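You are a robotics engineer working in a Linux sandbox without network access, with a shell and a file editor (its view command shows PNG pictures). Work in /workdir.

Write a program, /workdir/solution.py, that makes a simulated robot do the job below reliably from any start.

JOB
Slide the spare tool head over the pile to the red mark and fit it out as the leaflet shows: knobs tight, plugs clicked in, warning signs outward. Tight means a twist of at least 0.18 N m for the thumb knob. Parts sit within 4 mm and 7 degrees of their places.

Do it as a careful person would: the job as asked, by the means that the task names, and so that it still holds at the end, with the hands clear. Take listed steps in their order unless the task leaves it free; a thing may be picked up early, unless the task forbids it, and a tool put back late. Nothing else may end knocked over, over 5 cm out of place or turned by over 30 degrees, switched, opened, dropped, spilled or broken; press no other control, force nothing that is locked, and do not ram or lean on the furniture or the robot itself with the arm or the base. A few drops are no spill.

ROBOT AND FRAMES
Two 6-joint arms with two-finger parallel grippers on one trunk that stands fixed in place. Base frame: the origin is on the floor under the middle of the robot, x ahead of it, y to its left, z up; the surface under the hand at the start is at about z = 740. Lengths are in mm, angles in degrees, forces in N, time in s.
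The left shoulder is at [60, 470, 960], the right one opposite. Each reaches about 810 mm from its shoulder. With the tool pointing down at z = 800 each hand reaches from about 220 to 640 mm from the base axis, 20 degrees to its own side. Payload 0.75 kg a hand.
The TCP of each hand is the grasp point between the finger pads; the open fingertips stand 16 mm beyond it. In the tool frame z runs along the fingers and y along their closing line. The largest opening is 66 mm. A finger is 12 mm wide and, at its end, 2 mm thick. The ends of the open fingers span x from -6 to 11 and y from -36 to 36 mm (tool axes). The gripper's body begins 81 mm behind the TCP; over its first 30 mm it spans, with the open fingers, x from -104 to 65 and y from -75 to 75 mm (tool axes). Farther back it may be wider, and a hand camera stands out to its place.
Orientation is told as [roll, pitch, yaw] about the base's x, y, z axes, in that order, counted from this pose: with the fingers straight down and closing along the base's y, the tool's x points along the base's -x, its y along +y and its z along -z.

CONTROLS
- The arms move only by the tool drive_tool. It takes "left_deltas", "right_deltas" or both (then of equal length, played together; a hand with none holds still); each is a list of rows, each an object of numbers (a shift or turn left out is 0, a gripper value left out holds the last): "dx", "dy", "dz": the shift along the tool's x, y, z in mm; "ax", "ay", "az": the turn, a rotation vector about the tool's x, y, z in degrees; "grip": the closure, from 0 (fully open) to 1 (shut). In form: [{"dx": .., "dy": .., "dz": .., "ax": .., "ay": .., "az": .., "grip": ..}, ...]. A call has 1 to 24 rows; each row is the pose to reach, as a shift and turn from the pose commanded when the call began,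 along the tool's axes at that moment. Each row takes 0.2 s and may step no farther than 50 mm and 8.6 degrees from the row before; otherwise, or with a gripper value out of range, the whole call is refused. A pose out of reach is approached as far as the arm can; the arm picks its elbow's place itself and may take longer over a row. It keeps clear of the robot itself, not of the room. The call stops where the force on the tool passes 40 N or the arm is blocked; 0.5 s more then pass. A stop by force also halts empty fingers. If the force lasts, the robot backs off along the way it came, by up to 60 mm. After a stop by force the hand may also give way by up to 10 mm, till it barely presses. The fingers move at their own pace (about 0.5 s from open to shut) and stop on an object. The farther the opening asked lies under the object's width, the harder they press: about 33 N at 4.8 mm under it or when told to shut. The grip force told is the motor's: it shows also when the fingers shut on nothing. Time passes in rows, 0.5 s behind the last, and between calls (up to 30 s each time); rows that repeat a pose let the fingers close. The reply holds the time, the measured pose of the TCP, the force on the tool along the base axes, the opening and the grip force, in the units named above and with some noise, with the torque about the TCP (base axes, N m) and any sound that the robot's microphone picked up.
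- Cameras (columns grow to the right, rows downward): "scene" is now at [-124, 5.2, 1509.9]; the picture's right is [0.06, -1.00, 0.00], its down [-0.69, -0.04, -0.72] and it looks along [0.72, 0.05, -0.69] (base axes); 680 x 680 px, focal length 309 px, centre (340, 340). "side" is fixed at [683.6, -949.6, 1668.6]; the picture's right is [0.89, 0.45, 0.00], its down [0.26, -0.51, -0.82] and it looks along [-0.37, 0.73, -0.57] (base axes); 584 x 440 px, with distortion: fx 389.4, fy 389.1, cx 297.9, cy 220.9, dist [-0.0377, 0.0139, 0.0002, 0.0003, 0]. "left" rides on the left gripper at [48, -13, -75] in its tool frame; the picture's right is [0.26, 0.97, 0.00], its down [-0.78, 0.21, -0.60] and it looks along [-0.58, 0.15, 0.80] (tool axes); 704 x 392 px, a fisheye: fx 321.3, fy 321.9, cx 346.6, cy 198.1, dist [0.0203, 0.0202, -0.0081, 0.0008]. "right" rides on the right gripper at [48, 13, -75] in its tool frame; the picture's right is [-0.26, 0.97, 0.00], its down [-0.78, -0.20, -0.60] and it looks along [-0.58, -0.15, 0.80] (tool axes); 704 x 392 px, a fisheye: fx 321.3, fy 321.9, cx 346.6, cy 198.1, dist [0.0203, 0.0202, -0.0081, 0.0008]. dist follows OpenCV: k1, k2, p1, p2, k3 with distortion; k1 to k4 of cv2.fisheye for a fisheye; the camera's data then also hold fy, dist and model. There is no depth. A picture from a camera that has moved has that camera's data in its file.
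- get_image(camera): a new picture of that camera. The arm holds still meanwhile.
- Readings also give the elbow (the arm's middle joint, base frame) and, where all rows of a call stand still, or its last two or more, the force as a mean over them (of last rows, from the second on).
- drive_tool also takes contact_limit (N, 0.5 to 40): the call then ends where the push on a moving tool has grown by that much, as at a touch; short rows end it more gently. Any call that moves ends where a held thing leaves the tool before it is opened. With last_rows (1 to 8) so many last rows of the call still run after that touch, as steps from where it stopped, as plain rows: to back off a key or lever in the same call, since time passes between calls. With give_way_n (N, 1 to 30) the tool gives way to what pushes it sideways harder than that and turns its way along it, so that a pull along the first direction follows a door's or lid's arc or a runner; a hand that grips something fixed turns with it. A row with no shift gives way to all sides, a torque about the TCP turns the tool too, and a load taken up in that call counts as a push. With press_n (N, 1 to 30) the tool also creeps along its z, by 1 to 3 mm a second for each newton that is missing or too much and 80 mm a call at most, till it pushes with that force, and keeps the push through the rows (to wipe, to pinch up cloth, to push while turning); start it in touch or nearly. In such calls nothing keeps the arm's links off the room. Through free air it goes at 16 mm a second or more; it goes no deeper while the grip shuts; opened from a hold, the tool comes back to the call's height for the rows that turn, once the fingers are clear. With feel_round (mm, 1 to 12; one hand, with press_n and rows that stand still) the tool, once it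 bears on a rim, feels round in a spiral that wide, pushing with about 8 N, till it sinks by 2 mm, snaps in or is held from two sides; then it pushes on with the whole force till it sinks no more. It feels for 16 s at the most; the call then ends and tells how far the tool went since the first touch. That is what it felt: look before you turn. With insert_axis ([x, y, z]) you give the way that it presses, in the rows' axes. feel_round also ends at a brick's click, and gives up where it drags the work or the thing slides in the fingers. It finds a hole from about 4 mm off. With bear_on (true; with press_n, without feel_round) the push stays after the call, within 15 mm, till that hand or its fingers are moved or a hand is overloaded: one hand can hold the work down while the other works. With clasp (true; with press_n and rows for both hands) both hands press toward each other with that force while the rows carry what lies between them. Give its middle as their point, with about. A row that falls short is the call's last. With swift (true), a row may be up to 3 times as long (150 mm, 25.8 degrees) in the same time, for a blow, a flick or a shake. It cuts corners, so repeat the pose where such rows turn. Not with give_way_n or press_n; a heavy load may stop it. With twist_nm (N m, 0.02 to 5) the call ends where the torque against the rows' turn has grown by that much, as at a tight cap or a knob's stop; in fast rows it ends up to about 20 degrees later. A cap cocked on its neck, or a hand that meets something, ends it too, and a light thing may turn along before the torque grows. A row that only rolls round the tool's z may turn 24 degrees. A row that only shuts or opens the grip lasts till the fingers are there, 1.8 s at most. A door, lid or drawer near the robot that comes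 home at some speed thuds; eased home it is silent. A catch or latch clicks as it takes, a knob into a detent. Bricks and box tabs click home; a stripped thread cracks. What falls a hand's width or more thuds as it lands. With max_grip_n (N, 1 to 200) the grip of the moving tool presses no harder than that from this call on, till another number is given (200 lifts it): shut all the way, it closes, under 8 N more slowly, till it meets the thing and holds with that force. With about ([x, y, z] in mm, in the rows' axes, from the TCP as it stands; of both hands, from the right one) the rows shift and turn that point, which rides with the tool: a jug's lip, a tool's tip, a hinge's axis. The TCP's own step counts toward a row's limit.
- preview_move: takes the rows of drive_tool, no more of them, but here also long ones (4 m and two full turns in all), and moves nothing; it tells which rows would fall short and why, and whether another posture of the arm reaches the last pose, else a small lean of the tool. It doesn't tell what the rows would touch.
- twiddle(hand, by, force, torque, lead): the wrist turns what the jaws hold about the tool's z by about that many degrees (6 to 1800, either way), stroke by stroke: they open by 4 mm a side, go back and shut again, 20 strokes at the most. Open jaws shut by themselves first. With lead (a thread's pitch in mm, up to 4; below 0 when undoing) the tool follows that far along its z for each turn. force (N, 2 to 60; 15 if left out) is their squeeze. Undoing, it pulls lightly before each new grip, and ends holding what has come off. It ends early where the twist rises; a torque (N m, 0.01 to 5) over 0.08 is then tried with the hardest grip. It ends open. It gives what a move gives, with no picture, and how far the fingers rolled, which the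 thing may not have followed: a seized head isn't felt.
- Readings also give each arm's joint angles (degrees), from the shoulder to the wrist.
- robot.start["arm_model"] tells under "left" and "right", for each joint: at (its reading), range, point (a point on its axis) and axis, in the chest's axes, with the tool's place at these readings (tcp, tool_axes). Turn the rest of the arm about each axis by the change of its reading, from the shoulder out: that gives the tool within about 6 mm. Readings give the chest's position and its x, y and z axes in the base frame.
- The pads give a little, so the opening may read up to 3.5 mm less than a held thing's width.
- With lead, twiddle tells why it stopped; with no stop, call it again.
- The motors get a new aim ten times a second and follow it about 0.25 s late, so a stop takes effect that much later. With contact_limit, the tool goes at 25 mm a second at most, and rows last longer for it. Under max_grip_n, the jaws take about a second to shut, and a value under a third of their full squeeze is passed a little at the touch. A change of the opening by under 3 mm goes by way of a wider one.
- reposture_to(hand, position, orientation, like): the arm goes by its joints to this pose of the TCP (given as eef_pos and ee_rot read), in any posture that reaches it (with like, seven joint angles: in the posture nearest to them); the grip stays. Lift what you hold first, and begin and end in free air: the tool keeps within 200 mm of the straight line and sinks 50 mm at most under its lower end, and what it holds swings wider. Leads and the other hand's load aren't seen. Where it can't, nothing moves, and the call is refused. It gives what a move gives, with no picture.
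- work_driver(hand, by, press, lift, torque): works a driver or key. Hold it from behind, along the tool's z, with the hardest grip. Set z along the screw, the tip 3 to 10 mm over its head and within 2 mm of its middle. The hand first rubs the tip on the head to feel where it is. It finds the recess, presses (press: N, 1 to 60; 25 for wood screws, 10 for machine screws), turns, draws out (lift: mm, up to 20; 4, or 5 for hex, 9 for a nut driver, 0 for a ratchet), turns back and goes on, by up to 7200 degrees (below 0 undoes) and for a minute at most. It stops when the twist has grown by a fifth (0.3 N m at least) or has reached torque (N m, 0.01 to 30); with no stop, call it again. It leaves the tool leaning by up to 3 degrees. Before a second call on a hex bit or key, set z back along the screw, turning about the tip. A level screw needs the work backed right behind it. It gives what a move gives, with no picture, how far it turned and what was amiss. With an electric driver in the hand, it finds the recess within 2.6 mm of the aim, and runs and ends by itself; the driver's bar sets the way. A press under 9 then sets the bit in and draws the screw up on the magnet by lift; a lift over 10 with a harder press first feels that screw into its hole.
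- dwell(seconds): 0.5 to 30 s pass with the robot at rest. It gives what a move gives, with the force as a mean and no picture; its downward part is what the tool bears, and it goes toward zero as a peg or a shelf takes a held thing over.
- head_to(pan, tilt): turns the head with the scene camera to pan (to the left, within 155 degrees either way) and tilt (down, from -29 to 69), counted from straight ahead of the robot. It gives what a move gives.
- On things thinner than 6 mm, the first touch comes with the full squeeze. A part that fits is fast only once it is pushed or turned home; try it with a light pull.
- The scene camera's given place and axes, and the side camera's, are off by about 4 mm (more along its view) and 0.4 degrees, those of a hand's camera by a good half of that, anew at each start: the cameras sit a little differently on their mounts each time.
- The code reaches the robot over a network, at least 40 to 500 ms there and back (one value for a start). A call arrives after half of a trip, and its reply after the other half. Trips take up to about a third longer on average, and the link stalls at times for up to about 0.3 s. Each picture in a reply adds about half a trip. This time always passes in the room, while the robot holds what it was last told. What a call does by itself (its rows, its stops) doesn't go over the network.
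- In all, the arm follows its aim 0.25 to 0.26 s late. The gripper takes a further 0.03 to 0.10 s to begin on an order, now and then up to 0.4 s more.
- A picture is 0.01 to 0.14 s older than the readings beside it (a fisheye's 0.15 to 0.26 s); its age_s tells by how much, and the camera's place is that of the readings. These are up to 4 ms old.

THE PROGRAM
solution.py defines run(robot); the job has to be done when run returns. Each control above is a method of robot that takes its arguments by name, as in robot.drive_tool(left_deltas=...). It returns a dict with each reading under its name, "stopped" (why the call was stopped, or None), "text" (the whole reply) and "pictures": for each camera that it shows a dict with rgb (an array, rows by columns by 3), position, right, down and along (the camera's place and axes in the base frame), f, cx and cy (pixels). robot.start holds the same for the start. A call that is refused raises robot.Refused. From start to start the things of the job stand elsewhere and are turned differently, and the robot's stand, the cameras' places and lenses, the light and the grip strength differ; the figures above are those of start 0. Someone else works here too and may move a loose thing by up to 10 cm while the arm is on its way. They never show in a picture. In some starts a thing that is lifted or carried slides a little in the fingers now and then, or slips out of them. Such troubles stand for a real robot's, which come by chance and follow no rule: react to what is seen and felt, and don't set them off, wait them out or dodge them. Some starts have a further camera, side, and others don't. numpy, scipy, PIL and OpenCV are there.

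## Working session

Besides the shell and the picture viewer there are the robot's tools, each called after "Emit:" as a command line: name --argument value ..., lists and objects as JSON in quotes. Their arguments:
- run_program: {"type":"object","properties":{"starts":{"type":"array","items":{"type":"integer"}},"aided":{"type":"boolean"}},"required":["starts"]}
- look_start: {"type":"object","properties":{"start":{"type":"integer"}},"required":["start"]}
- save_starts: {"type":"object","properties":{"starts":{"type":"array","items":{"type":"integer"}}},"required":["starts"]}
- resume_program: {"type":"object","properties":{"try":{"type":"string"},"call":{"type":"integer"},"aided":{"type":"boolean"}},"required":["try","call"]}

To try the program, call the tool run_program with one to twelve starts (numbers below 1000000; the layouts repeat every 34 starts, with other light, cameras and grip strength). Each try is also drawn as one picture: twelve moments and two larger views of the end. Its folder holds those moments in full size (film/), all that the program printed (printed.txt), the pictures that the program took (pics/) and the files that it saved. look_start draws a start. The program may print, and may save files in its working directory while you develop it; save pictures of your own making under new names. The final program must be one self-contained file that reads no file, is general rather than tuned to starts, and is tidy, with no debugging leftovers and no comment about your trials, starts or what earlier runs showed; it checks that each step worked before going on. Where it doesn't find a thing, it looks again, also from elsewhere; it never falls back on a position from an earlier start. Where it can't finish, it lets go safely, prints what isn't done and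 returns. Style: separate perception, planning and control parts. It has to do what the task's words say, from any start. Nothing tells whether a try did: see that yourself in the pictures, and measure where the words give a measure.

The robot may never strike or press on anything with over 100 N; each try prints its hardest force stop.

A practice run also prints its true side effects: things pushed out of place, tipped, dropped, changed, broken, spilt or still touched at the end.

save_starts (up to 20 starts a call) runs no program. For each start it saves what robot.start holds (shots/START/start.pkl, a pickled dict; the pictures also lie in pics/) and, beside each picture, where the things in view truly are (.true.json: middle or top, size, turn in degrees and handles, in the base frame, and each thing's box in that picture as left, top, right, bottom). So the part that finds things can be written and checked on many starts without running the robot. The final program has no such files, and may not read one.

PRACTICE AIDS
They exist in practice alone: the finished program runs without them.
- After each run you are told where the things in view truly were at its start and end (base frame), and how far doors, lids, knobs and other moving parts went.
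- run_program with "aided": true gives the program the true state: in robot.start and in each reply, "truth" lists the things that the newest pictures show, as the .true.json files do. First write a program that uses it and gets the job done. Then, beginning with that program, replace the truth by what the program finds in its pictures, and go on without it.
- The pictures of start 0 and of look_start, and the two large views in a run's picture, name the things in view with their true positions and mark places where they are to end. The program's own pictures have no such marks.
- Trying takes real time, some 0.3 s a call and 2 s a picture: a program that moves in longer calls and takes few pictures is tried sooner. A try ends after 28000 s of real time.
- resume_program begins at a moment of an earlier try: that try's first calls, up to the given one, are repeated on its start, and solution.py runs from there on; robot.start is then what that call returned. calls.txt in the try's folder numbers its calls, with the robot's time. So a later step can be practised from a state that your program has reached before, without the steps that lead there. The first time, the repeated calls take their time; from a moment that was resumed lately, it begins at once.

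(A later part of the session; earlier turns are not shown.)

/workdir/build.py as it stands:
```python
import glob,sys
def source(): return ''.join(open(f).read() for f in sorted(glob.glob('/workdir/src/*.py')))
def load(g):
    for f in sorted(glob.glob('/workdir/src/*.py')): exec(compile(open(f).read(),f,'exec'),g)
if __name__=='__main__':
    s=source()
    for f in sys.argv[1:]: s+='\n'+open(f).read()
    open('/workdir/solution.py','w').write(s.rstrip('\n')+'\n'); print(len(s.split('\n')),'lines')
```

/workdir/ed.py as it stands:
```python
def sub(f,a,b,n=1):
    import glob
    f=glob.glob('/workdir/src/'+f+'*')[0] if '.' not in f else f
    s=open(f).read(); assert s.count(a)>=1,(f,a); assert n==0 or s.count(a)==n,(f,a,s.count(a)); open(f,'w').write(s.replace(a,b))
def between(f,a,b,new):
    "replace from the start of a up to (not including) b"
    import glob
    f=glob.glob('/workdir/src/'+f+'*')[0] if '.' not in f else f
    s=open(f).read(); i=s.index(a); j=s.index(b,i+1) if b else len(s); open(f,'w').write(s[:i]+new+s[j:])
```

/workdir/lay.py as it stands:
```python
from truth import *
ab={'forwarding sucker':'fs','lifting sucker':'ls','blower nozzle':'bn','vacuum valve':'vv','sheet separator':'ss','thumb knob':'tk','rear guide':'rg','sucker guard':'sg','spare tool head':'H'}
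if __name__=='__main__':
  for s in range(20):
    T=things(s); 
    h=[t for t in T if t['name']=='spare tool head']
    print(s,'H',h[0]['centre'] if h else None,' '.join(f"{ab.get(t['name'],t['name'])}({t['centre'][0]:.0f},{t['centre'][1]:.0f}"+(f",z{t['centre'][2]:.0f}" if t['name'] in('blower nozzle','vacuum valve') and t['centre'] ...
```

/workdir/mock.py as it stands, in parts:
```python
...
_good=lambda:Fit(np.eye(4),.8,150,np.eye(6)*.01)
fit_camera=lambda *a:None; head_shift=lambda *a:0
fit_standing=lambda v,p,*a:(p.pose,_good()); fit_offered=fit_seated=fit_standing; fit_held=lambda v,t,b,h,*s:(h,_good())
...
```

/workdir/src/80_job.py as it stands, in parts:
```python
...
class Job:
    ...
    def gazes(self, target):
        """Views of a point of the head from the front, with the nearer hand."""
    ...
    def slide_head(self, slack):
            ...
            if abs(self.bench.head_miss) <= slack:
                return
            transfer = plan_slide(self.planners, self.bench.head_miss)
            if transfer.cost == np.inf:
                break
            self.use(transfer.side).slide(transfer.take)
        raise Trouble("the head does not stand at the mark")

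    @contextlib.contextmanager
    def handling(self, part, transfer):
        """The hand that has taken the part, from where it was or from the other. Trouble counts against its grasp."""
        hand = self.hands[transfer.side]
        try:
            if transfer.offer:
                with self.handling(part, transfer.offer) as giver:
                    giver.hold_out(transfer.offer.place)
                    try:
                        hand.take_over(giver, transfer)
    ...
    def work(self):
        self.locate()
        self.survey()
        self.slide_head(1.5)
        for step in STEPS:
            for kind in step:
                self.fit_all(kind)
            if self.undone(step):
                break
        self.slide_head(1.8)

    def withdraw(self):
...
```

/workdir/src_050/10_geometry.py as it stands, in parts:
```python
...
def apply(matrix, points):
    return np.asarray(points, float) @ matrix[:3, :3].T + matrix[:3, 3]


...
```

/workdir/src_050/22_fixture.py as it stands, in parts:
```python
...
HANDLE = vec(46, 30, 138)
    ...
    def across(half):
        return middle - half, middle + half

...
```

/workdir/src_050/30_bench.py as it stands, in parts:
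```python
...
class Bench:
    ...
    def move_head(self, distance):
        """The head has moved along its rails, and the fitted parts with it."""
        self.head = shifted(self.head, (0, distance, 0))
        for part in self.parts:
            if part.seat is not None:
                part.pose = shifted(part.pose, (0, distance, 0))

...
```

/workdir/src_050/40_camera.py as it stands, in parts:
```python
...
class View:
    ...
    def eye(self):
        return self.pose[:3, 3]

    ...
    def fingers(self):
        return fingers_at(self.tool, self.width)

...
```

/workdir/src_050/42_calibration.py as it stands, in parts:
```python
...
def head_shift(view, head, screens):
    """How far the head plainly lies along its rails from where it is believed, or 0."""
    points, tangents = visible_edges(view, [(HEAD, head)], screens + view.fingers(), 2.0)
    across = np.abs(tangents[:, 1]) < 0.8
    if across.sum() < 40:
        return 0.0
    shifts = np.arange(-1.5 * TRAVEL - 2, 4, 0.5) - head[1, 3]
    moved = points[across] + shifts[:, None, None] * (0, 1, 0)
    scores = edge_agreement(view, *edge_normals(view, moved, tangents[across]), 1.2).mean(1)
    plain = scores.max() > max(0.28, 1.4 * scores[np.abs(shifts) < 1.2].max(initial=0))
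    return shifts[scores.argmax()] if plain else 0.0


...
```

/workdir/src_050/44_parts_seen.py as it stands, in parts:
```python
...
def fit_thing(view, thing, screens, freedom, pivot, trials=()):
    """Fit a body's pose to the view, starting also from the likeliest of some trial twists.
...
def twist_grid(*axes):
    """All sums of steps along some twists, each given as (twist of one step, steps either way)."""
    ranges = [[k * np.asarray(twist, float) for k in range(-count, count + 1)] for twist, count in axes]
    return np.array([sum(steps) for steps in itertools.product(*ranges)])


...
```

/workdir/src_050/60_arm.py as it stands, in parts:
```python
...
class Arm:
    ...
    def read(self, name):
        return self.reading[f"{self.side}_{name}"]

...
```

```bash
cd /workdir && python - <<'E'
from ed import *
sub('42',"if across.sum() < 40:","if across.sum() < 70:")
sub('42',"tangents[across]), 1.2).mean(1)\n","tangents[across]), 1.2).mean(1) - np.abs(shifts) / 500\n")
s=open('src/44_parts_seen.py').read()
s+='''

def head_error(view, bench):
    """How far the head lies along its rails from where it is believed, gauged against the frame; or None."""
    things, along, errors = bench.things(), np.eye(6)[1], []
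    for thing in things[:2]:
        screens = [other for other in things if other is not thing] + view.fingers()
        where, fit = fit_thing(view, thing, screens, np.diag(0.01 + 3 * along), HANDLE, twist_grid((along, 3)))
        if fit.support < 0.5 or fit.count < 100:
            return None
        errors.append(where[1, 3] - thing[1][1, 3])
    return errors[0] - errors[1]
'''
open('src/44_parts_seen.py','w').write(s)
sub('80','''    @contextlib.contextmanager
    def handling''','''    def trim_head(self):
        """Gauge the head closely, and ease it back to the mark if the work has nudged it."""
        for slack in (1.3, 1.8, 2.5):
            errors = (head_error(view, self.bench) for view in self.gazes(apply(self.bench.head, HANDLE)))
            self.bench.move_head(next(filter(None, errors), 0.0))
            if abs(self.bench.head_miss) <= slack:
                return
            self.slide_head(slack)

    @contextlib.contextmanager
    def handling''')
sub('80',"        self.slide_head(1.8)\n","        self.trim_head()\n")
E
sed -i 's/fit_camera=lambda \*a:None;/fit_camera=lambda *a:None; head_error=lambda *a:0.1;/' mock.py
for s in 29 30; do n=$(grep -n ">>> Trying" runs/052_start$s/log.txt | head -1 | cut -d: -f1); tail -n +$((n-8)) runs/052_start$s/log.txt | grep -v "tip to\|settle" | cut -c1-170 | head -32; echo; done
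```

```text
   [135] seated rg [-0.1 -0.0 2.9 -0.9 -1.9 -2.2] z 50.8 0.68 75 cam 0.67
   [136] seated rg [0.3 0.0 -0.6 -0.7 1.0 -2.3] z 47.3 0.65 64 cam 0.74
== rg 1 right 2 g 174 0/90 0/130 cost 1.5 t 1272.4
   [137] pre [-0.4 -0.3 0.0 0.0 0.0 0.3] 0.63 67 cam (0.72, 171)
   [138] pre [0.5 0.0 0.0 0.0 0.0 -0.6] 0.55 95 cam (0.75, 124)
   squeeze 5 17.9
   grip right 17.5 22.1 [0.4, 0.2, 5.7]
   ! right 1291.0 ['stopped in row 5 (right hand): the held thing left the tool; the commanded pose is now the measured one']
>>> Trying again: the rear guide slipped out of the right hand.
== searched 3 141 1311.2 rg[2 -401 0] missing []
== rg 1 right 2 g 174 0/90 0/130 cost 1.6 t 1311.2
   [142] pre [-4.2 -0.1 0.0 0.0 0.0 1.5] 0.49 69 cam (0.71, 173)
   [143] pre [1.2 0.2 0.0 0.0 0.0 -0.7] 0.4 97 cam (0.72, 126)
   squeeze 5 18.8
   squeeze 8 18.8
   squeeze 12 18.4
   squeeze 18 17.7
   grip right 17.7 16.7 [-3.2, -0.3, -7.3]
   [144] held [1.1 0.4 3.8 0.7 -0.4 -0.2] 0.57 92 cam 0.7 w 17.7
   [145] held [0.3 0.2 0.1 -0.3 -0.2 -0.2] 0.57 85 cam 0.58 w 17.7
== rg 1 left 1 g 260 20/-50 20/-90 cost 0.6 t 1354.0
   [146] pre [0.5 0.9 0.0 0.0 0.0 0.1] 0.56 129 cam (0.67, 179)
   [147] pre [-0.5 0.3 0.0 -0.0 -0.0 -0.3] 0.6 133 cam (0.63, 122)
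   squeeze 5 17.9
   grip left 17.5 22.9 [2.5, -3.0, 1.0]
   [148] held [1.2 -0.3 0.4 -0.3 2.5 -0.5] 0.59 124 cam 0.67 w 17.5
   [149] held [1.0 -0.1 3.8 0.0 -2.5 0.1] 0.63 116 cam 0.6 w 17.5
   [150] held [-0.1 0.0 0.3 0.0 0.1 0.2] 0.62 117 cam 0.61 w 17.5
   [151] held [0.2 0.1 -0.3 0.1 1.1 -0.6] 0.54 99 cam 0.72 w 17.5
   [152] seated rg [0.6 0.3 -0.4 -0.2 -0.4 0.0] z 47.5 0.72 67 cam 0.68
>>> The head stands at the mark and is fitted out.
real time 1495 robot 1408.8 MB 321 cpu 134

   [132] held [1.2 0.7 -2.3 0.6 -0.3 -0.1] 0.59 120 cam 0.73 w 17.5
   [133] held [0.1 -0.0 -0.0 -0.0 -0.4 -0.0] 0.66 120 cam 0.7 w 17.5
== rg 1 left 1 g 259 10/-130 10/-90 cost 1.4 t 1208.6
   [134] pre [0.3 -0.7 0.0 -0.0 0.0 -0.6] 0.7 121 cam (0.68, 79)
   [135] pre [0.1 -0.3 0.0 -0.0 0.0 -0.4] 0.64 129 cam None
   squeeze 5 17.8
   grip left 17.5 30.0 [-6.5, 8.3, 2.7]
   ! left 1230.0 ['stopped in row 5 (left hand): the held thing left the tool; the commanded pose is now the measured one']
>>> Trying again: the rear guide slipped out of the left hand.
== searched 3 138 1248.9 rg[-122 -76 0] missing []
== rg 1 left 1 g 259 10/-130 10/-90 cost 1.4 t 1248.9
   [139] pre [0.2 -0.4 0.0 0.0 0.0 -1.2] 0.67 121 cam (0.69, 78)
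   [140] pre [-0.3 0.2 0.0 0.0 0.0 -0.1] 0.6 129 cam None
   squeeze 5 17.8
   grip left 17.5 29.0 [-1.1, 2.7, 1.4]
   [141] held [0.2 -0.7 -0.7 -1.2 -1.0 0.4] 0.62 114 cam 0.76 w 17.5
   [142] held [-1.2 -0.0 -2.2 0.1 1.3 -0.7] 0.68 116 cam 0.66 w 17.5
   [143] held [-0.4 0.1 0.5 0.2 0.3 0.5] 0.64 116 cam 0.67 w 17.5
   [144] held [0.4 0.0 -0.1 -0.7 -4.0 -0.3] 0.63 96 cam 0.75 w 17.5
   [145] seated rg [-0.7 0.2 0.9 -0.4 -0.4 -0.1] z 48.8 0.65 71 cam 0.72
>>> The head stands at the mark and is fitted out.
real time 1401 robot 1292.8 MB 331 cpu 129
```

```bash
cd /workdir && cat src/52_sweeping.py src/00_head.py; awk 'length>120{print FILENAME": "FNR}' src/*.py
```

```text
# =============================================================================
# Planning: sweeping a part out from behind the frame, where no finger gets at it
# =============================================================================


def along_lane(points, side):
    """How far out the points are toward one side's end of the lane."""
    return (points[..., 1] + TRAVEL / 2) * outward(side)


def in_lane(part):
    """Whether a part is behind the frame or the racks."""
    return LANE_XS[0] < part.middle[0] < LANE_XS[1] + 10 and abs(along_lane(part.middle, "left")) < RACKS_END


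def sweep_end(part, side):
    """How far out a sweep is to bring a part: past the racks, or at first, if it is tall, just past the frame."""
    tall = part.kind is SEPARATOR and along_lane(part.middle, side) < LANE_END - 35
    return LANE_END + 15 if tall else RACKS_END + 30


def ahead_in_lane(bench, part, side):
    """The other parts that a sweep to this side would meet."""
    return [other for other in bench.parts if other is not part and in_lane(other)
            and along_lane(part.middle, side) - 60 < along_lane(other.middle, side) < sweep_end(part, side) + 60]


class Relief:
    """The height of the table and of some things on it, with a margin about them."""

    CELL, CORNER, SHAPE = 2.0, vec(-150, -560), (240, 550)

    def __init__(self, things, margin):
        cells = np.indices(self.SHAPE).reshape(2, -1).T * self.CELL + self.CORNER
        eye, heights = 1e6 * UP, np.full(len(cells), margin)
        rays = np.c_[cells, 0 * heights] - eye
        for body, where in things:
            entries = body.entries(apply(inverse(where), eye), rays @ where[:3, :3], margin)
            heights = np.maximum(heights, eye[2] * (1 - entries.min(0)))
        self.heights = cv2.dilate(heights.reshape(self.SHAPE), np.ones((1, 7)))

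    def lifts(self, points):
        """How far each set of points has to rise to be clear."""
        cells = np.rint((points[..., :2] - self.CORNER) / self.CELL).astype(int).clip(0, np.array(self.SHAPE) - 1)
        return (self.heights[cells[..., 0], cells[..., 1]] - points[..., 2]).max(-1)


class Sweep:
    """One arm's ways to draw the guard, hanging from its fingers, along the lane and past a part.

    It serves as a station for the guard, whose stance is where the hand comes to the lane's end.
    """

    STEP, OVER = 16.0, 85.0         # between the poses; the guard's height on its way in and out
    LOW = 10.0                      # the guard may pass over a fallen part if it is higher than this
    BEST_X = 132.0                  # where a part is most easily taken, once it is past the frame

    def __init__(self, planner, part, guard, margin):
        bench, self.planner, self.side = planner.bench, planner, planner.side
        things = bench.things(guard, part, *ahead_in_lane(bench, part, self.side))
        self.relief = Relief(things + [bench.leaflet], margin)
        skin = apply(part.pose, part.kind.skin)
        self.marks = np.arange(along_lane(skin, self.side).min() - 8, sweep_end(part, self.side) - 8, self.STEP)
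        self.height = skin[:, 2].max()
        self.x = skin[skin[:, 2] > self.height - 3, 0].mean()
        ahead, sense = heading(part.middle - planner.calibration.shoulder), outward(self.side)
        self.tools = np.array([pose(rotation=leaning(ahead + sense * aside, lean) @ rot_z(sense * roll))
                               for aside in range(-30, 61, 10) for lean in range(20, 66, 5)
                               for roll in range(-50, 21, 10)])
        self.floor = np.where(np.abs(GUARD.sites[:, 1]) > 40, 0.0, np.inf)
        self._stances = {}

    def stance(self, grasp):
        if grasp not in self._stances:
            self._stances[grasp] = Stance()
            if self.floor[grasp] < np.inf:
                way_in, _, self.floor[grasp] = self.path(inverse(GUARD.grasps[grasp]))
                self._stances[grasp] = Stance(way_in[0], cost=self.floor[grasp])
        return self._stances[grasp]

    def path(self, hold):
        """The hand's poses with this hold, in over the part and out low behind it, and their cost."""
        sense, turned = outward(self.side), self.tools[:, :3, :3].swapaxes(1, 2)
        plate, faces = apply(hold, GUARD.body.points) @ turned, turned[:, 1] * sense
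        edge = apply(hold, [(0, -45 * np.sign(inverse(hold)[1, 3]), z) for z in (0, GUARD.height)]) @ turned
        points = np.concatenate([plate, np.vstack([finger_skins(4), PALM_SKINS[self.side]]) @ turned], 1)
        bottoms = plate[..., 2].min(1)
        fronts = np.where(plate[..., 2] < bottoms[:, None] + self.height - 10, plate[..., 1] * sense, -np.inf).max(1)
        slants = 4 * np.abs(faces[:, 2]) + np.ptp(edge[..., 2], axis=1) / 10
        slopes = (np.diff(edge[..., 2]) / np.diff(edge[..., 0]))[:, 0]

        def placed(mark, aside, chosen, coarseness):
            """The poses, low and raised, of some turns of the hand at a mark, and their costs."""
            lows = self.tools[chosen]
            lows[:, 0, 3] = x + aside - edge[chosen, :, 0].mean(1)
            lows[:, 1, 3] = (mark - fronts[chosen]) * sense - TRAVEL / 2
            lows[:, 2, 3] = self.relief.lifts(points[chosen, ::coarseness] + lows[:, None, :3, 3])
            highs = lows.copy()
            highs[:, 2, 3] = np.maximum(lows[:, 2, 3], self.OVER - bottoms[chosen])
            strains = self.planner.strain(lows) + self.planner.strain(highs)
            heights = lows[:, 2, 3] + edge[chosen, :, 2].mean(1) - aside * slopes[chosen]      # at the part
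            heights += 2 * (heights - self.LOW).clip(0) * (mark > self.marks[0])
            steering = 14 * np.abs(faces[chosen, 0] - np.clip((self.BEST_X - x) / 50, -0.45, 0))
            return lows, highs, heights / 3 + abs(aside) / 8 + slants[chosen] + steering + strains / 4

        steps, changes, x = [], np.zeros(len(turned)), self.x
        for mark in self.marks:
            options = []
            for aside in (-12, -6, 0, 6, 12, 18):
                chosen = np.argsort(placed(mark, aside, np.arange(len(turned)), 9)[2] + changes)[:30]
                options += zip(*placed(mark, aside, chosen, 1), changes[chosen])
            step = min(options, key=lambda option: option[2] + option[3])
            if step[2] == np.inf and mark > LANE_END + 45 and len(steps) > 3:
                break
            steps.append(step)
            x += self.STEP * steps[-1][0][0, 1] * sense     # the part goes the way that the guard faces
            changes = 5 * Rotation.from_matrix(turned @ steps[-1][0][:3, :3]).magnitude()
        lows, highs, costs, _ = zip(*steps)
        return highs[::-1], [*lows, lows[-2], highs[-2]], max(costs) + len(steps) / 10


def plan_sweep(planners, part, earlier):
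    """For a part in the lane: the guard, the transfers that bring it there, and the sweep. Or None.

    The more sweeps were made earlier, the closer this one keeps to the table and the frame.
    """
    guards = planners[0].bench.loose(GUARD)
    if guards and in_lane(part) and part is not guards[0]:
        sweeps = [Sweep(planner, part, guards[0], max(1.0, 3.5 - earlier)) for planner in planners]
        transfers, cost = Delivery(planners, guards[0]).upright(sweeps)
        if cost < np.inf:
            return guards[0], transfers, sweeps[SIDES.index(transfers[-1].side)]
    return None
"""Slide the spare tool head to the red mark and fit it out as its leaflet shows.

Lengths are in mm and angles in degrees. Poses are 4 x 4 matrices. The file has
five parts: geometry, models, perception, planning and control; run() is last.
"""
import contextlib
import copy
import itertools
import time

import cv2
import numpy as np
from scipy.spatial import ConvexHull
from scipy.spatial.transform import Rotation



class Trouble(Exception):
    """Something did not go as planned; the step may be tried again."""
```

```bash
cd /workdir && sed -n 1,125p src/40_camera.py; free -m; cat /sys/fs/cgroup/memory.max 2>/dev/null
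```

```text
# =============================================================================
# Perception: pictures, and fitting a body's edges to them
# =============================================================================

class View:
    """One picture of a hand camera. Its pose is the best belief and may be refined."""

    def __init__(self, picture, width=0.0):
        self.width = width              # the hand's opening
        self.mount = np.eye(4)          # the camera in the tool's frame
        self.rgb = np.ascontiguousarray(picture["rgb"])
        self.focal = vec(picture["f"], picture["fy"])
        self.centre = vec(picture["cx"], picture["cy"])
        self.warp = np.array(picture["dist"], float)
        u, _, vt = np.linalg.svd(np.c_[picture["right"], picture["down"], picture["along"]])
        self.read_pose = pose(picture["position"], u @ vt)
        self.pose = self.read_pose.copy()
        self.tone = np.log(cv2.GaussianBlur(self.rgb.astype(np.float32), (0, 0), 0.7) + 20)
        self.size = vec(self.rgb.shape[1], self.rgb.shape[0])
        self._grain, self._light = {}, None

    @property
    def light(self):
        if self._light is None:
            self._light = (self.rgb.astype(np.float32) / 255) ** 2.2
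        return self._light

    def thrift(self):
        """Free the memory of what can be worked out again."""
        self._grain, self._light = {}, None

    @property
    def eye(self):
        return self.pose[:3, 3]

    @property
    def tool(self):
        return self.pose @ inverse(self.mount)

    def fingers(self):
        return fingers_at(self.tool, self.width)

    def _bend(self, angle):
        a2, k = angle * angle, self.warp
        return 1 + a2 * (k[0] + a2 * (k[1] + a2 * (k[2] + a2 * k[3])))

    def project(self, points):
        local = (points - self.eye) @ self.pose[:3, :3]
        radius = np.hypot(local[..., 0], local[..., 1]) + 1e-9
        angle = np.minimum(np.arctan2(radius, local[..., 2]), 1.6)
        gain = angle * self._bend(angle) / radius
        return self.centre + self.focal * local[..., :2] * gain[..., None]

    def rays(self, pixels):
        flat = (np.asarray(pixels, float) - self.centre) / self.focal
        radius = np.linalg.norm(flat, axis=-1, keepdims=True) + 1e-9
        angle = radius
        for _ in range(6):
            angle = radius / self._bend(angle)
        local = np.concatenate([flat / radius * np.sin(angle), np.cos(angle)], -1)
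        return local @ self.pose[:3, :3].T

    def on_level(self, pixels, z):
        rays = self.rays(pixels)
        return self.eye + rays * ((z - self.eye[2]) / np.minimum(rays[..., 2:], -1e-3))

    def shows(self, pixels, border=4):
        inside = ((pixels > border) & (pixels < self.size - 1 - border)).all(-1)
        return inside & (np.linalg.norm(pixels - self.centre, axis=-1) < 352 - border)

    def grain(self, blur):
        """Edge direction (as a doubled angle) per pixel, saturating with contrast, in bytes about 128."""
        if blur not in self._grain:
            gx = cv2.Sobel(self.tone, cv2.CV_32F, 1, 0, scale=1 / 8)
            gy = cv2.Sobel(self.tone, cv2.CV_32F, 0, 1, scale=1 / 8)
            xx, xy, yy = (gx * gx).mean(2), (gx * gy).mean(2), (gy * gy).mean(2)
            field = np.dstack([xx - yy, 2 * xy]) / (xx + yy + 0.03 ** 2)[..., None]
            field = cv2.GaussianBlur(field, (0, 0), blur) if blur else field
            self._grain[blur] = (field * 127 + 128.5).astype(np.uint8)
        return self._grain[blur]


def sample(image, pixels):
    """Bilinear samples of an image at an array of pixels of any shape."""
    flat = pixels.reshape(-1, 2).astype(np.float32)
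    padded = np.zeros((-(-len(flat) // 1024) * 1024, 2), np.float32)
    padded[:len(flat)] = flat
    out = cv2.remap(image, padded.reshape(-1, 1024, 2), None, cv2.INTER_LINEAR,
                    borderMode=cv2.BORDER_REPLICATE)
    return out.reshape(len(padded), -1)[:len(flat)].reshape(pixels.shape[:-1] + (-1,))


def hidden(eye, points, things, grow):
    """Which points lie behind any of the things, a list of (body, pose)."""
    mask = np.zeros(len(points), bool)
    for body, where in things:
        back = inverse(where)
        mask |= body.hides(apply(back, eye), apply(back, points), grow)
    return mask


def depth_image(view, things, coarseness=3):
    """For each pixel, how far the view reaches before it meets one of the things, a little grown."""
    pixels = np.stack(np.meshgrid(*[np.arange((coarseness - 1) / 2, size, coarseness) for size in view.size]), -1)
    rays = view.rays(pixels.reshape(-1, 2))
    depth = np.full(len(rays), 5000.0)
    for body, where in things:
        eye, local = apply(inverse(where), view.eye), rays @ where[:3, :3]
        near = np.linalg.norm(np.cross(local, body.middle - eye), axis=1) < body.radius + 2
        depth[near] = np.minimum(depth[near], body.entries(eye, local[near], 1.0).min(0))
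    depth = cv2.erode(depth.reshape(pixels.shape[:2]).astype(np.float32), np.ones((2, 2)))
    return cv2.resize(depth, None, fx=coarseness, fy=coarseness, interpolation=cv2.INTER_NEAREST)


def visible_edges(view, things, screens=(), grow=1.0):
    """Edge samples of the things that neither they nor the screens hide from the view."""
    points, tangents = [], []
    for body, where in things:
        p, t = body.outline(apply(inverse(where), view.eye))
        points.append(apply(where, p))
        tangents.append(t @ where[:3, :3].T)
    points, tangents = np.vstack(points), np.vstack(tangents)
    keep = view.shows(view.project(points))
    keep &= np.abs((unit(points - view.eye) * tangents).sum(1)) < 0.97
               total        used        free      shared  buff/cache   available
Mem:            3987         392        3199          13         652        3594
Swap:              0           0           0
```

```bash
cd /workdir && python - <<'E'
from ed import *
sub('00','''Rotation



class''','''Rotation


class''')
sub('52','''# =============================================================================


def along_lane''','''# =============================================================================

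def along_lane''')
E
python build.py e1.py && python mock.py 9 | tail -3; cp -r src src_052
```

```text
3250 lines
>>> The head stands at the mark and is fitted out.
real time 42 robot 363.0 MB 195 cpu 120
The head stands at the mark and is fitted out.
```

Emit:
run_program --starts '[113,68,72,75,80,48,51,37]' --aided false

```text
start 113: the program ran to its end; ended at 2239 s after 1398 calls; force stops 1, the hardest at 40 N; side effects: none; picture: runs/053_start113/film.png
truly, at the start (base frame, mm): lifting sucker middle [434.0, 166.0, 777.0], turned -51.0 degrees; forwarding sucker middle [421.0, 265.0, 777.0], turned 34.0 degrees; sheet separator middle [418.0, 2.0, 774.0], turned -51.0 degrees; rear guide middle [595.0, -240.0, 777.0], turned -90.0 degrees; lifting sucker middle [739.0, 266.0, 777.0], turned 140.0 degrees; forwarding sucker middle [622.0, 498.0, 777.0], turned -127.0 degrees; sheet separator middle [452.0, -328.0, 774.0], turned -72.0 degrees; rear guide middle [595.0, -330.0, 777.0], turned -90.0 degrees; sucker guard middle [665.0, -285.0, 764.0], turned -90.0 degrees; thumb knob middle [474.0, -189.0, 754.0], turned -96.0 degrees; blower nozzle middle [730.0, 169.0, 763.0], turned 168.0 degrees; thumb knob middle [545.0, -348.0, 754.0], turned -160.0 degrees; vacuum valve middle [587.0, 263.0, 761.0], turned -146.0 degrees; spare tool head middle [589.0, 71.0, 836.0], slid to 0.0 (shut 0.0, open 40.0)
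truly, at the end (base frame, mm): lifting sucker middle [581.0, 53.0, 829.0], turned 19.0 degrees; forwarding sucker middle [582.0, -43.0, 829.0], turned -14.0 degrees; sheet separator middle [513.0, 117.0, 809.0], turned -91.0 degrees; rear guide middle [573.0, -94.0, 825.0], turned -90.0 degrees; lifting sucker middle [579.0, 6.0, 829.0], turned 165.0 degrees; forwarding sucker middle [583.0, 103.0, 829.0], turned -167.0 degrees; sheet separator middle [513.0, -56.0, 809.0], turned -90.0 degrees; rear guide middle [573.0, 154.0, 825.0], turned 90.0 degrees; sucker guard middle [554.0, 29.0, 864.0], turned -90.0 degrees; blower nozzle middle [532.0, 8.0, 840.0], turned -163.0 degrees; thumb knob middle [532.0, -56.0, 858.0], turned -154.0 degrees; blower nozzle middle [532.0, 52.0, 840.0], turned 75.0 degrees; thumb knob middle [532.0, 116.0, 858.0], turned -171.0 degrees; vacuum valve middle [636.0, 0.0, 854.0], turned 100.0 degrees
truly, parts that move: spare tool head slides from 0 (shut) to 40 (open) mm: 0 at the start, 0 to 60 on the way, 39.9 at the end
Trying again: the vacuum valve has slid too far in the fingers.
Trying again: the vacuum valve is not where it was.
Trying again: the left hand was stopped.
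Trying again: the blower nozzle slipped out of the left hand.
Trying again: the blower nozzle is not where it was.
Trying again: the rear guide slipped out of the left hand.
The head stands at the mark and is fitted out.

start 68: the program ran to its end; ended at 1475 s after 889 calls; force stops 0; side effects: none; picture: runs/053_start68/film.png
truly, at the start (base frame, mm): lifting sucker middle [757.0, 316.0, 777.0], turned -130.0 degrees; forwarding sucker middle [457.0, 593.0, 777.0], turned -115.0 degrees; sheet separator middle [640.0, -42.0, 774.0], turned 159.0 degrees; rear guide middle [495.0, -190.0, 777.0], turned -90.0 degrees; lifting sucker middle [618.0, 409.0, 777.0], turned 89.0 degrees; forwarding sucker middle [429.0, 327.0, 777.0], turned -104.0 degrees; sheet separator middle [332.0, -364.0, 774.0], turned 14.0 degrees; rear guide middle [495.0, -280.0, 777.0], turned -90.0 degrees; sucker guard middle [565.0, -235.0, 764.0], turned -90.0 degrees; blower nozzle middle [340.0, 171.0, 763.0], turned -76.0 degrees; thumb knob middle [672.0, -200.0, 754.0], turned -36.0 degrees; blower nozzle middle [648.0, 225.0, 763.0], turned 153.0 degrees; thumb knob middle [322.0, -118.0, 754.0], turned 168.0 degrees; vacuum valve middle [353.0, 83.0, 761.0], turned 22.0 degrees; spare tool head middle [489.0, 121.0, 836.0], slid to 0.0 (shut 0.0, open 40.0)
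truly, at the end (base frame, mm): lifting sucker middle [479.0, 55.0, 829.0], turned -120.0 degrees; forwarding sucker middle [481.0, 7.0, 829.0], turned -165.0 degrees; sheet separator middle [413.0, 167.0, 809.0], turned -90.0 degrees; rear guide middle [475.0, -42.0, 825.0], turned -90.0 degrees; lifting sucker middle [479.0, 104.0, 829.0], turned 58.0 degrees; forwarding sucker middle [482.0, 154.0, 829.0], turned -123.0 degrees; sheet separator middle [413.0, -6.0, 809.0], turned -90.0 degrees; rear guide middle [474.0, 204.0, 825.0], turned -90.0 degrees; sucker guard middle [453.0, 80.0, 864.0], turned -90.0 degrees; blower nozzle middle [432.0, 102.0, 839.0], turned -107.0 degrees; thumb knob middle [432.0, -6.0, 858.0], turned 6.0 degrees; blower nozzle middle [432.0, 58.0, 840.0], turned 165.0 degrees; thumb knob middle [432.0, 166.0, 858.0], turned 140.0 degrees; vacuum valve middle [536.0, 50.0, 854.0], turned -28.0 degrees
truly, parts that move: spare tool head slides from 0 (shut) to 40 (open) mm: 0 at the start, 0 to 40.6 on the way, 40 at the end
The head stands at the mark and is fitted out.

start 72: the program ran to its end; ended at 1642 s after 968 calls; force stops 0; side effects: none; picture: runs/053_start72/film.png
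truly, at the start (base frame, mm): lifting sucker middle [325.0, 169.0, 777.0], turned 121.0 degrees; forwarding sucker middle [659.0, 39.0, 777.0], turned 74.0 degrees; sheet separator middle [422.0, -469.0, 774.0], turned 170.0 degrees; rear guide middle [545.0, -340.0, 777.0], turned -90.0 degrees; lifting sucker middle [366.0, 325.0, 777.0], turned 28.0 degrees; forwarding sucker middle [670.0, 148.0, 777.0], turned -146.0 degrees; sheet separator middle [450.0, -267.0, 774.0], turned -22.0 degrees; rear guide middle [545.0, -430.0, 777.0], turned -90.0 degrees; sucker guard middle [615.0, -385.0, 764.0], turned -90.0 degrees; blower nozzle middle [376.0, 122.0, 763.0], turned 40.0 degrees; thumb knob middle [516.0, -578.0, 754.0], turned -115.0 degrees; blower nozzle middle [401.0, 161.0, 763.0], turned 145.0 degrees; thumb knob middle [379.0, -306.0, 754.0], turned 89.0 degrees; vacuum valve middle [450.0, 179.0, 761.0], turned 6.0 degrees; spare tool head middle [539.0, -29.0, 836.0], slid to 0.0 (shut 0.0, open 40.0)
truly, at the end (base frame, mm): lifting sucker middle [529.0, -95.0, 829.0], turned 91.0 degrees; forwarding sucker middle [531.0, -145.0, 829.0], turned -27.0 degrees; sheet separator middle [463.0, 16.0, 809.0], turned -92.0 degrees; rear guide middle [525.0, 53.0, 825.0], turned -90.0 degrees; lifting sucker middle [529.0, -47.0, 829.0], turned -62.0 degrees; forwarding sucker middle [532.0, 5.0, 829.0], turned -167.0 degrees; sheet separator middle [464.0, -156.0, 809.0], turned -90.0 degrees; rear guide middle [524.0, -194.0, 825.0], turned -90.0 degrees; sucker guard middle [504.0, -69.0, 864.0], turned -90.0 degrees; blower nozzle middle [482.0, -92.0, 839.0], turned 30.0 degrees; thumb knob middle [482.0, 16.0, 858.0], turned -128.0 degrees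; blower nozzle middle [482.0, -48.0, 839.0], turned 86.0 degrees; thumb knob middle [482.0, -156.0, 858.0], turned 74.0 degrees; vacuum valve middle [586.0, -100.0, 854.0], turned 27.0 degrees
truly, parts that move: spare tool head slides from 0 (shut) to 40 (open) mm: 0 at the start, 0 to 46.6 on the way, 40 at the end
The head stands at the mark and is fitted out.

start 75: the program ran to its end; ended at 1556 s after 895 calls; force stops 0; side effects: none; picture: runs/053_start75/film.png
truly, at the start (base frame, mm): lifting sucker middle [489.0, 215.0, 777.0], turned -39.0 degrees; forwarding sucker middle [696.0, 165.0, 777.0], turned 0.0 degrees; sheet separator middle [680.0, -129.0, 774.0], turned 73.0 degrees; rear guide middle [545.0, -290.0, 777.0], turned -90.0 degrees; lifting sucker middle [655.0, 328.0, 777.0], turned -130.0 degrees; forwarding sucker middle [388.0, 65.0, 777.0], turned 170.0 degrees; sheet separator middle [477.0, -479.0, 774.0], turned 169.0 degrees; rear guide middle [545.0, -380.0, 777.0], turned -90.0 degrees; sucker guard middle [615.0, -335.0, 764.0], turned -90.0 degrees; thumb knob middle [699.0, -195.0, 754.0], turned 16.0 degrees; blower nozzle middle [441.0, 96.0, 763.0], turned 53.0 degrees; thumb knob middle [471.0, -271.0, 754.0], turned 70.0 degrees; vacuum valve middle [390.0, 378.0, 761.0], turned -33.0 degrees; spare tool head middle [539.0, 21.0, 836.0], slid to 0.0 (shut 0.0, open 40.0)
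truly, at the end (base frame, mm): lifting sucker middle [530.0, -43.0, 829.0], turned 2.0 degrees; forwarding sucker middle [531.0, 55.0, 829.0], turned -47.0 degrees; sheet separator middle [463.0, 67.0, 809.0], turned -91.0 degrees; rear guide middle [524.0, -143.0, 825.0], turned -90.0 degrees; lifting sucker middle [531.0, 4.0, 829.0], turned -170.0 degrees; forwarding sucker middle [532.0, -93.0, 829.0], turned 148.0 degrees; sheet separator middle [463.0, -106.0, 809.0], turned -90.0 degrees; rear guide middle [524.0, 103.0, 825.0], turned -90.0 degrees; sucker guard middle [504.0, -19.0, 864.0], turned -90.0 degrees; blower nozzle middle [482.0, 3.0, 839.0], turned -67.0 degrees; thumb knob middle [482.0, -106.0, 858.0], turned 134.0 degrees; blower nozzle middle [482.0, -41.0, 840.0], turned 51.0 degrees; thumb knob middle [482.0, 66.0, 858.0], turned -11.0 degrees; vacuum valve middle [586.0, -49.0, 853.0], turned 101.0 degrees
truly, parts that move: spare tool head slides from 0 (shut) to 40 (open) mm: 0 at the start, 0 to 41.9 on the way, 39.7 at the end
The head stands at the mark and is fitted out.

start 80: the program ran to its end; ended at 2151 s after 1098 calls; force stops 0; side effects: none; picture: runs/053_start80/film.png
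truly, at the start (base frame, mm): lifting sucker middle [407.0, 382.0, 777.0], turned 27.0 degrees; forwarding sucker middle [713.0, 109.0, 777.0], turned 45.0 degrees; sheet separator middle [657.0, -468.0, 774.0], turned -137.0 degrees; rear guide middle [595.0, -240.0, 777.0], turned -90.0 degrees; lifting sucker middle [532.0, 486.0, 777.0], turned -18.0 degrees; forwarding sucker middle [387.0, -25.0, 777.0], turned -13.0 degrees; sheet separator middle [413.0, -278.0, 774.0], turned -61.0 degrees; rear guide middle [595.0, -330.0, 777.0], turned -90.0 degrees; sucker guard middle [665.0, -285.0, 764.0], turned -90.0 degrees; blower nozzle middle [450.0, 524.0, 763.0], turned -61.0 degrees; thumb knob middle [449.0, -440.0, 754.0], turned 36.0 degrees; blower nozzle middle [421.0, 298.0, 763.0], turned -128.0 degrees; thumb knob middle [430.0, -110.0, 754.0], turned -173.0 degrees; vacuum valve middle [740.0, 262.0, 761.0], turned -15.0 degrees; spare tool head middle [589.0, 71.0, 836.0], slid to 0.0 (shut 0.0, open 40.0)
truly, at the end (base frame, mm): lifting sucker middle [580.0, 7.0, 829.0], turned 59.0 degrees; forwarding sucker middle [582.0, -43.0, 829.0], turned 7.0 degrees; sheet separator middle [513.0, 116.0, 809.0], turned -90.0 degrees; rear guide middle [573.0, -94.0, 825.0], turned -90.0 degrees; lifting sucker middle [581.0, 53.0, 829.0], turned 12.0 degrees; forwarding sucker middle [583.0, 104.0, 829.0], turned 8.0 degrees; sheet separator middle [514.0, -56.0, 809.0], turned -90.0 degrees; rear guide middle [575.0, 152.0, 825.0], turned -90.0 degrees; sucker guard middle [553.0, 30.0, 864.0], turned -90.0 degrees; blower nozzle middle [532.0, 52.0, 840.0], turned -40.0 degrees; thumb knob middle [532.0, -56.0, 858.0], turned 106.0 degrees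; blower nozzle middle [532.0, 8.0, 840.0], turned -91.0 degrees; thumb knob middle [532.0, 116.0, 858.0], turned 150.0 degrees; vacuum valve middle [636.0, 0.0, 854.0], turned 2.0 degrees
truly, parts that move: spare tool head slides from 0 (shut) to 40 (open) mm: 0 at the start, 0 to 46.3 on the way, 40.4 at the end
The head stands at the mark and is fitted out.

start 48: the program ran to its end; ended at 1411 s after 841 calls; force stops 1, the hardest at 40 N; side effects: none; picture: runs/053_start48/film.png
truly, at the start (base frame, mm): lifting sucker middle [341.0, 324.0, 777.0], turned 178.0 degrees; forwarding sucker middle [675.0, 371.0, 777.0], turned 107.0 degrees; sheet separator middle [345.0, -56.0, 774.0], turned 109.0 degrees; rear guide middle [495.0, -190.0, 777.0], turned -90.0 degrees; lifting sucker middle [376.0, 598.0, 777.0], turned -51.0 degrees; forwarding sucker middle [291.0, 427.0, 777.0], turned 150.0 degrees; sheet separator middle [419.0, -232.0, 774.0], turned 135.0 degrees; rear guide middle [495.0, -280.0, 777.0], turned -90.0 degrees; sucker guard middle [565.0, -235.0, 764.0], turned -90.0 degrees; blower nozzle middle [329.0, 481.0, 763.0], turned 56.0 degrees; thumb knob middle [275.0, -99.0, 754.0], turned 16.0 degrees; blower nozzle middle [619.0, 244.0, 763.0], turned 47.0 degrees; thumb knob middle [622.0, -209.0, 754.0], turned -46.0 degrees; vacuum valve middle [673.0, 469.0, 761.0], turned 89.0 degrees; spare tool head middle [489.0, 121.0, 836.0], slid to 0.0 (shut 0.0, open 40.0)
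truly, at the end (base frame, mm): lifting sucker middle [481.0, 102.0, 829.0], turned 168.0 degrees; forwarding sucker middle [481.0, 5.0, 829.0], turned 97.0 degrees; sheet separator middle [413.0, 164.0, 809.0], turned -90.0 degrees; rear guide middle [473.0, -44.0, 825.0], turned -90.0 degrees; lifting sucker middle [480.0, 56.0, 829.0], turned 178.0 degrees; forwarding sucker middle [483.0, 154.0, 829.0], turned 120.0 degrees; sheet separator middle [413.0, -8.0, 809.0], turned -90.0 degrees; rear guide middle [474.0, 203.0, 825.0], turned -91.0 degrees; sucker guard middle [454.0, 79.0, 864.0], turned -90.0 degrees; blower nozzle middle [432.0, 101.0, 840.0], turned -24.0 degrees; thumb knob middle [432.0, 165.0, 858.0], turned 60.0 degrees; blower nozzle middle [432.0, 57.0, 839.0], turned -2.0 degrees; thumb knob middle [432.0, -7.0, 858.0], turned -59.0 degrees; vacuum valve middle [536.0, 49.0, 854.0], turned 26.0 degrees
truly, parts that move: spare tool head slides from 0 (shut) to 40 (open) mm: 0 at the start, 0 to 41.7 on the way, 40.7 at the end
Trying again: the left hand was stopped.
The head stands at the mark and is fitted out.

start 51: the program ran to its end; ended at 1164 s after 724 calls; force stops 0; side effects: none; picture: runs/053_start51/film.png
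truly, at the start (base frame, mm): lifting sucker middle [323.0, 140.0, 777.0], turned -95.0 degrees; forwarding sucker middle [599.0, 274.0, 777.0], turned -18.0 degrees; sheet separator middle [642.0, -274.0, 774.0], turned -157.0 degrees; rear guide middle [495.0, -290.0, 777.0], turned -90.0 degrees; lifting sucker middle [377.0, 204.0, 777.0], turned 155.0 degrees; forwarding sucker middle [383.0, 5.0, 777.0], turned -114.0 degrees; sheet separator middle [295.0, -420.0, 774.0], turned 3.0 degrees; rear guide middle [495.0, -380.0, 777.0], turned -90.0 degrees; sucker guard middle [565.0, -335.0, 764.0], turned -90.0 degrees; blower nozzle middle [353.0, 362.0, 766.0], turned 19.0 degrees; thumb knob middle [299.0, -274.0, 754.0], turned -80.0 degrees; blower nozzle middle [356.0, 85.0, 763.0], turned 113.0 degrees; thumb knob middle [386.0, -365.0, 754.0], turned 179.0 degrees; vacuum valve middle [477.0, 186.0, 771.0], turned 84.0 degrees; spare tool head middle [489.0, 21.0, 836.0], slid to 0.0 (shut 0.0, open 40.0)
truly, at the end (base frame, mm): lifting sucker middle [481.0, -43.0, 829.0], turned -125.0 degrees; forwarding sucker middle [483.0, 54.0, 829.0], turned -38.0 degrees; sheet separator middle [413.0, 65.0, 809.0], turned -90.0 degrees; rear guide middle [473.0, -143.0, 825.0], turned -90.0 degrees; lifting sucker middle [479.0, 5.0, 829.0], turned 145.0 degrees; forwarding sucker middle [483.0, -94.0, 829.0], turned -110.0 degrees; sheet separator middle [414.0, -105.0, 809.0], turned -90.0 degrees; rear guide middle [473.0, 104.0, 825.0], turned -90.0 degrees; sucker guard middle [453.0, -21.0, 864.0], turned -90.0 degrees; blower nozzle middle [432.0, 2.0, 839.0], turned -21.0 degrees; thumb knob middle [432.0, -106.0, 858.0], turned -102.0 degrees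; blower nozzle middle [432.0, -42.0, 839.0], turned 80.0 degrees; thumb knob middle [432.0, 66.0, 858.0], turned -122.0 degrees; vacuum valve middle [536.0, -50.0, 854.0], turned 145.0 degrees
truly, parts that move: spare tool head slides from 0 (shut) to 40 (open) mm: 0 at the start, 0 to 41.1 on the way, 39.9 at the end
The head stands at the mark and is fitted out.

start 37: the program ran to its end; ended at 1212 s after 780 calls; force stops 0; side effects: none; picture: runs/053_start37/film.png
truly, at the start (base frame, mm): lifting sucker middle [617.0, 461.0, 777.0], turned 50.0 degrees; forwarding sucker middle [361.0, 309.0, 777.0], turned -110.0 degrees; sheet separator middle [550.0, -385.0, 774.0], turned 166.0 degrees; rear guide middle [495.0, -190.0, 777.0], turned -90.0 degrees; lifting sucker middle [349.0, 248.0, 777.0], turned 58.0 degrees; forwarding sucker middle [300.0, 419.0, 777.0], turned 42.0 degrees; sheet separator middle [615.0, -229.0, 774.0], turned 45.0 degrees; rear guide middle [495.0, -280.0, 777.0], turned -90.0 degrees; sucker guard middle [565.0, -235.0, 764.0], turned -90.0 degrees; blower nozzle middle [718.0, 262.0, 763.0], turned 41.0 degrees; thumb knob middle [375.0, -34.0, 754.0], turned -107.0 degrees; blower nozzle middle [662.0, 303.0, 763.0], turned -125.0 degrees; thumb knob middle [336.0, -92.0, 754.0], turned -98.0 degrees; vacuum valve middle [289.0, 121.0, 761.0], turned -164.0 degrees; spare tool head middle [489.0, 121.0, 836.0], slid to 0.0 (shut 0.0, open 40.0)
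truly, at the end (base frame, mm): lifting sucker middle [479.0, 58.0, 829.0], turned -21.0 degrees; forwarding sucker middle [481.0, 8.0, 829.0], turned -151.0 degrees; sheet separator middle [413.0, -5.0, 809.0], turned -90.0 degrees; rear guide middle [473.0, -42.0, 825.0], turned -90.0 degrees; lifting sucker middle [480.0, 105.0, 829.0], turned 58.0 degrees; forwarding sucker middle [481.0, 156.0, 829.0], turned 11.0 degrees; sheet separator middle [413.0, 168.0, 809.0], turned -90.0 degrees; rear guide middle [474.0, 204.0, 825.0], turned -91.0 degrees; sucker guard middle [453.0, 81.0, 864.0], turned -90.0 degrees; blower nozzle middle [432.0, 103.0, 840.0], turned 50.0 degrees; thumb knob middle [432.0, -5.0, 858.0], turned -141.0 degrees; blower nozzle middle [432.0, 59.0, 840.0], turned -106.0 degrees; thumb knob middle [432.0, 167.0, 858.0], turned -102.0 degrees; vacuum valve middle [536.0, 51.0, 854.0], turned -116.0 degrees
truly, parts that move: spare tool head slides from 0 (shut) to 40 (open) mm: 0 at the start, 0 to 41.1 on the way, 38.9 at the end
The head stands at the mark and is fitted out.
```

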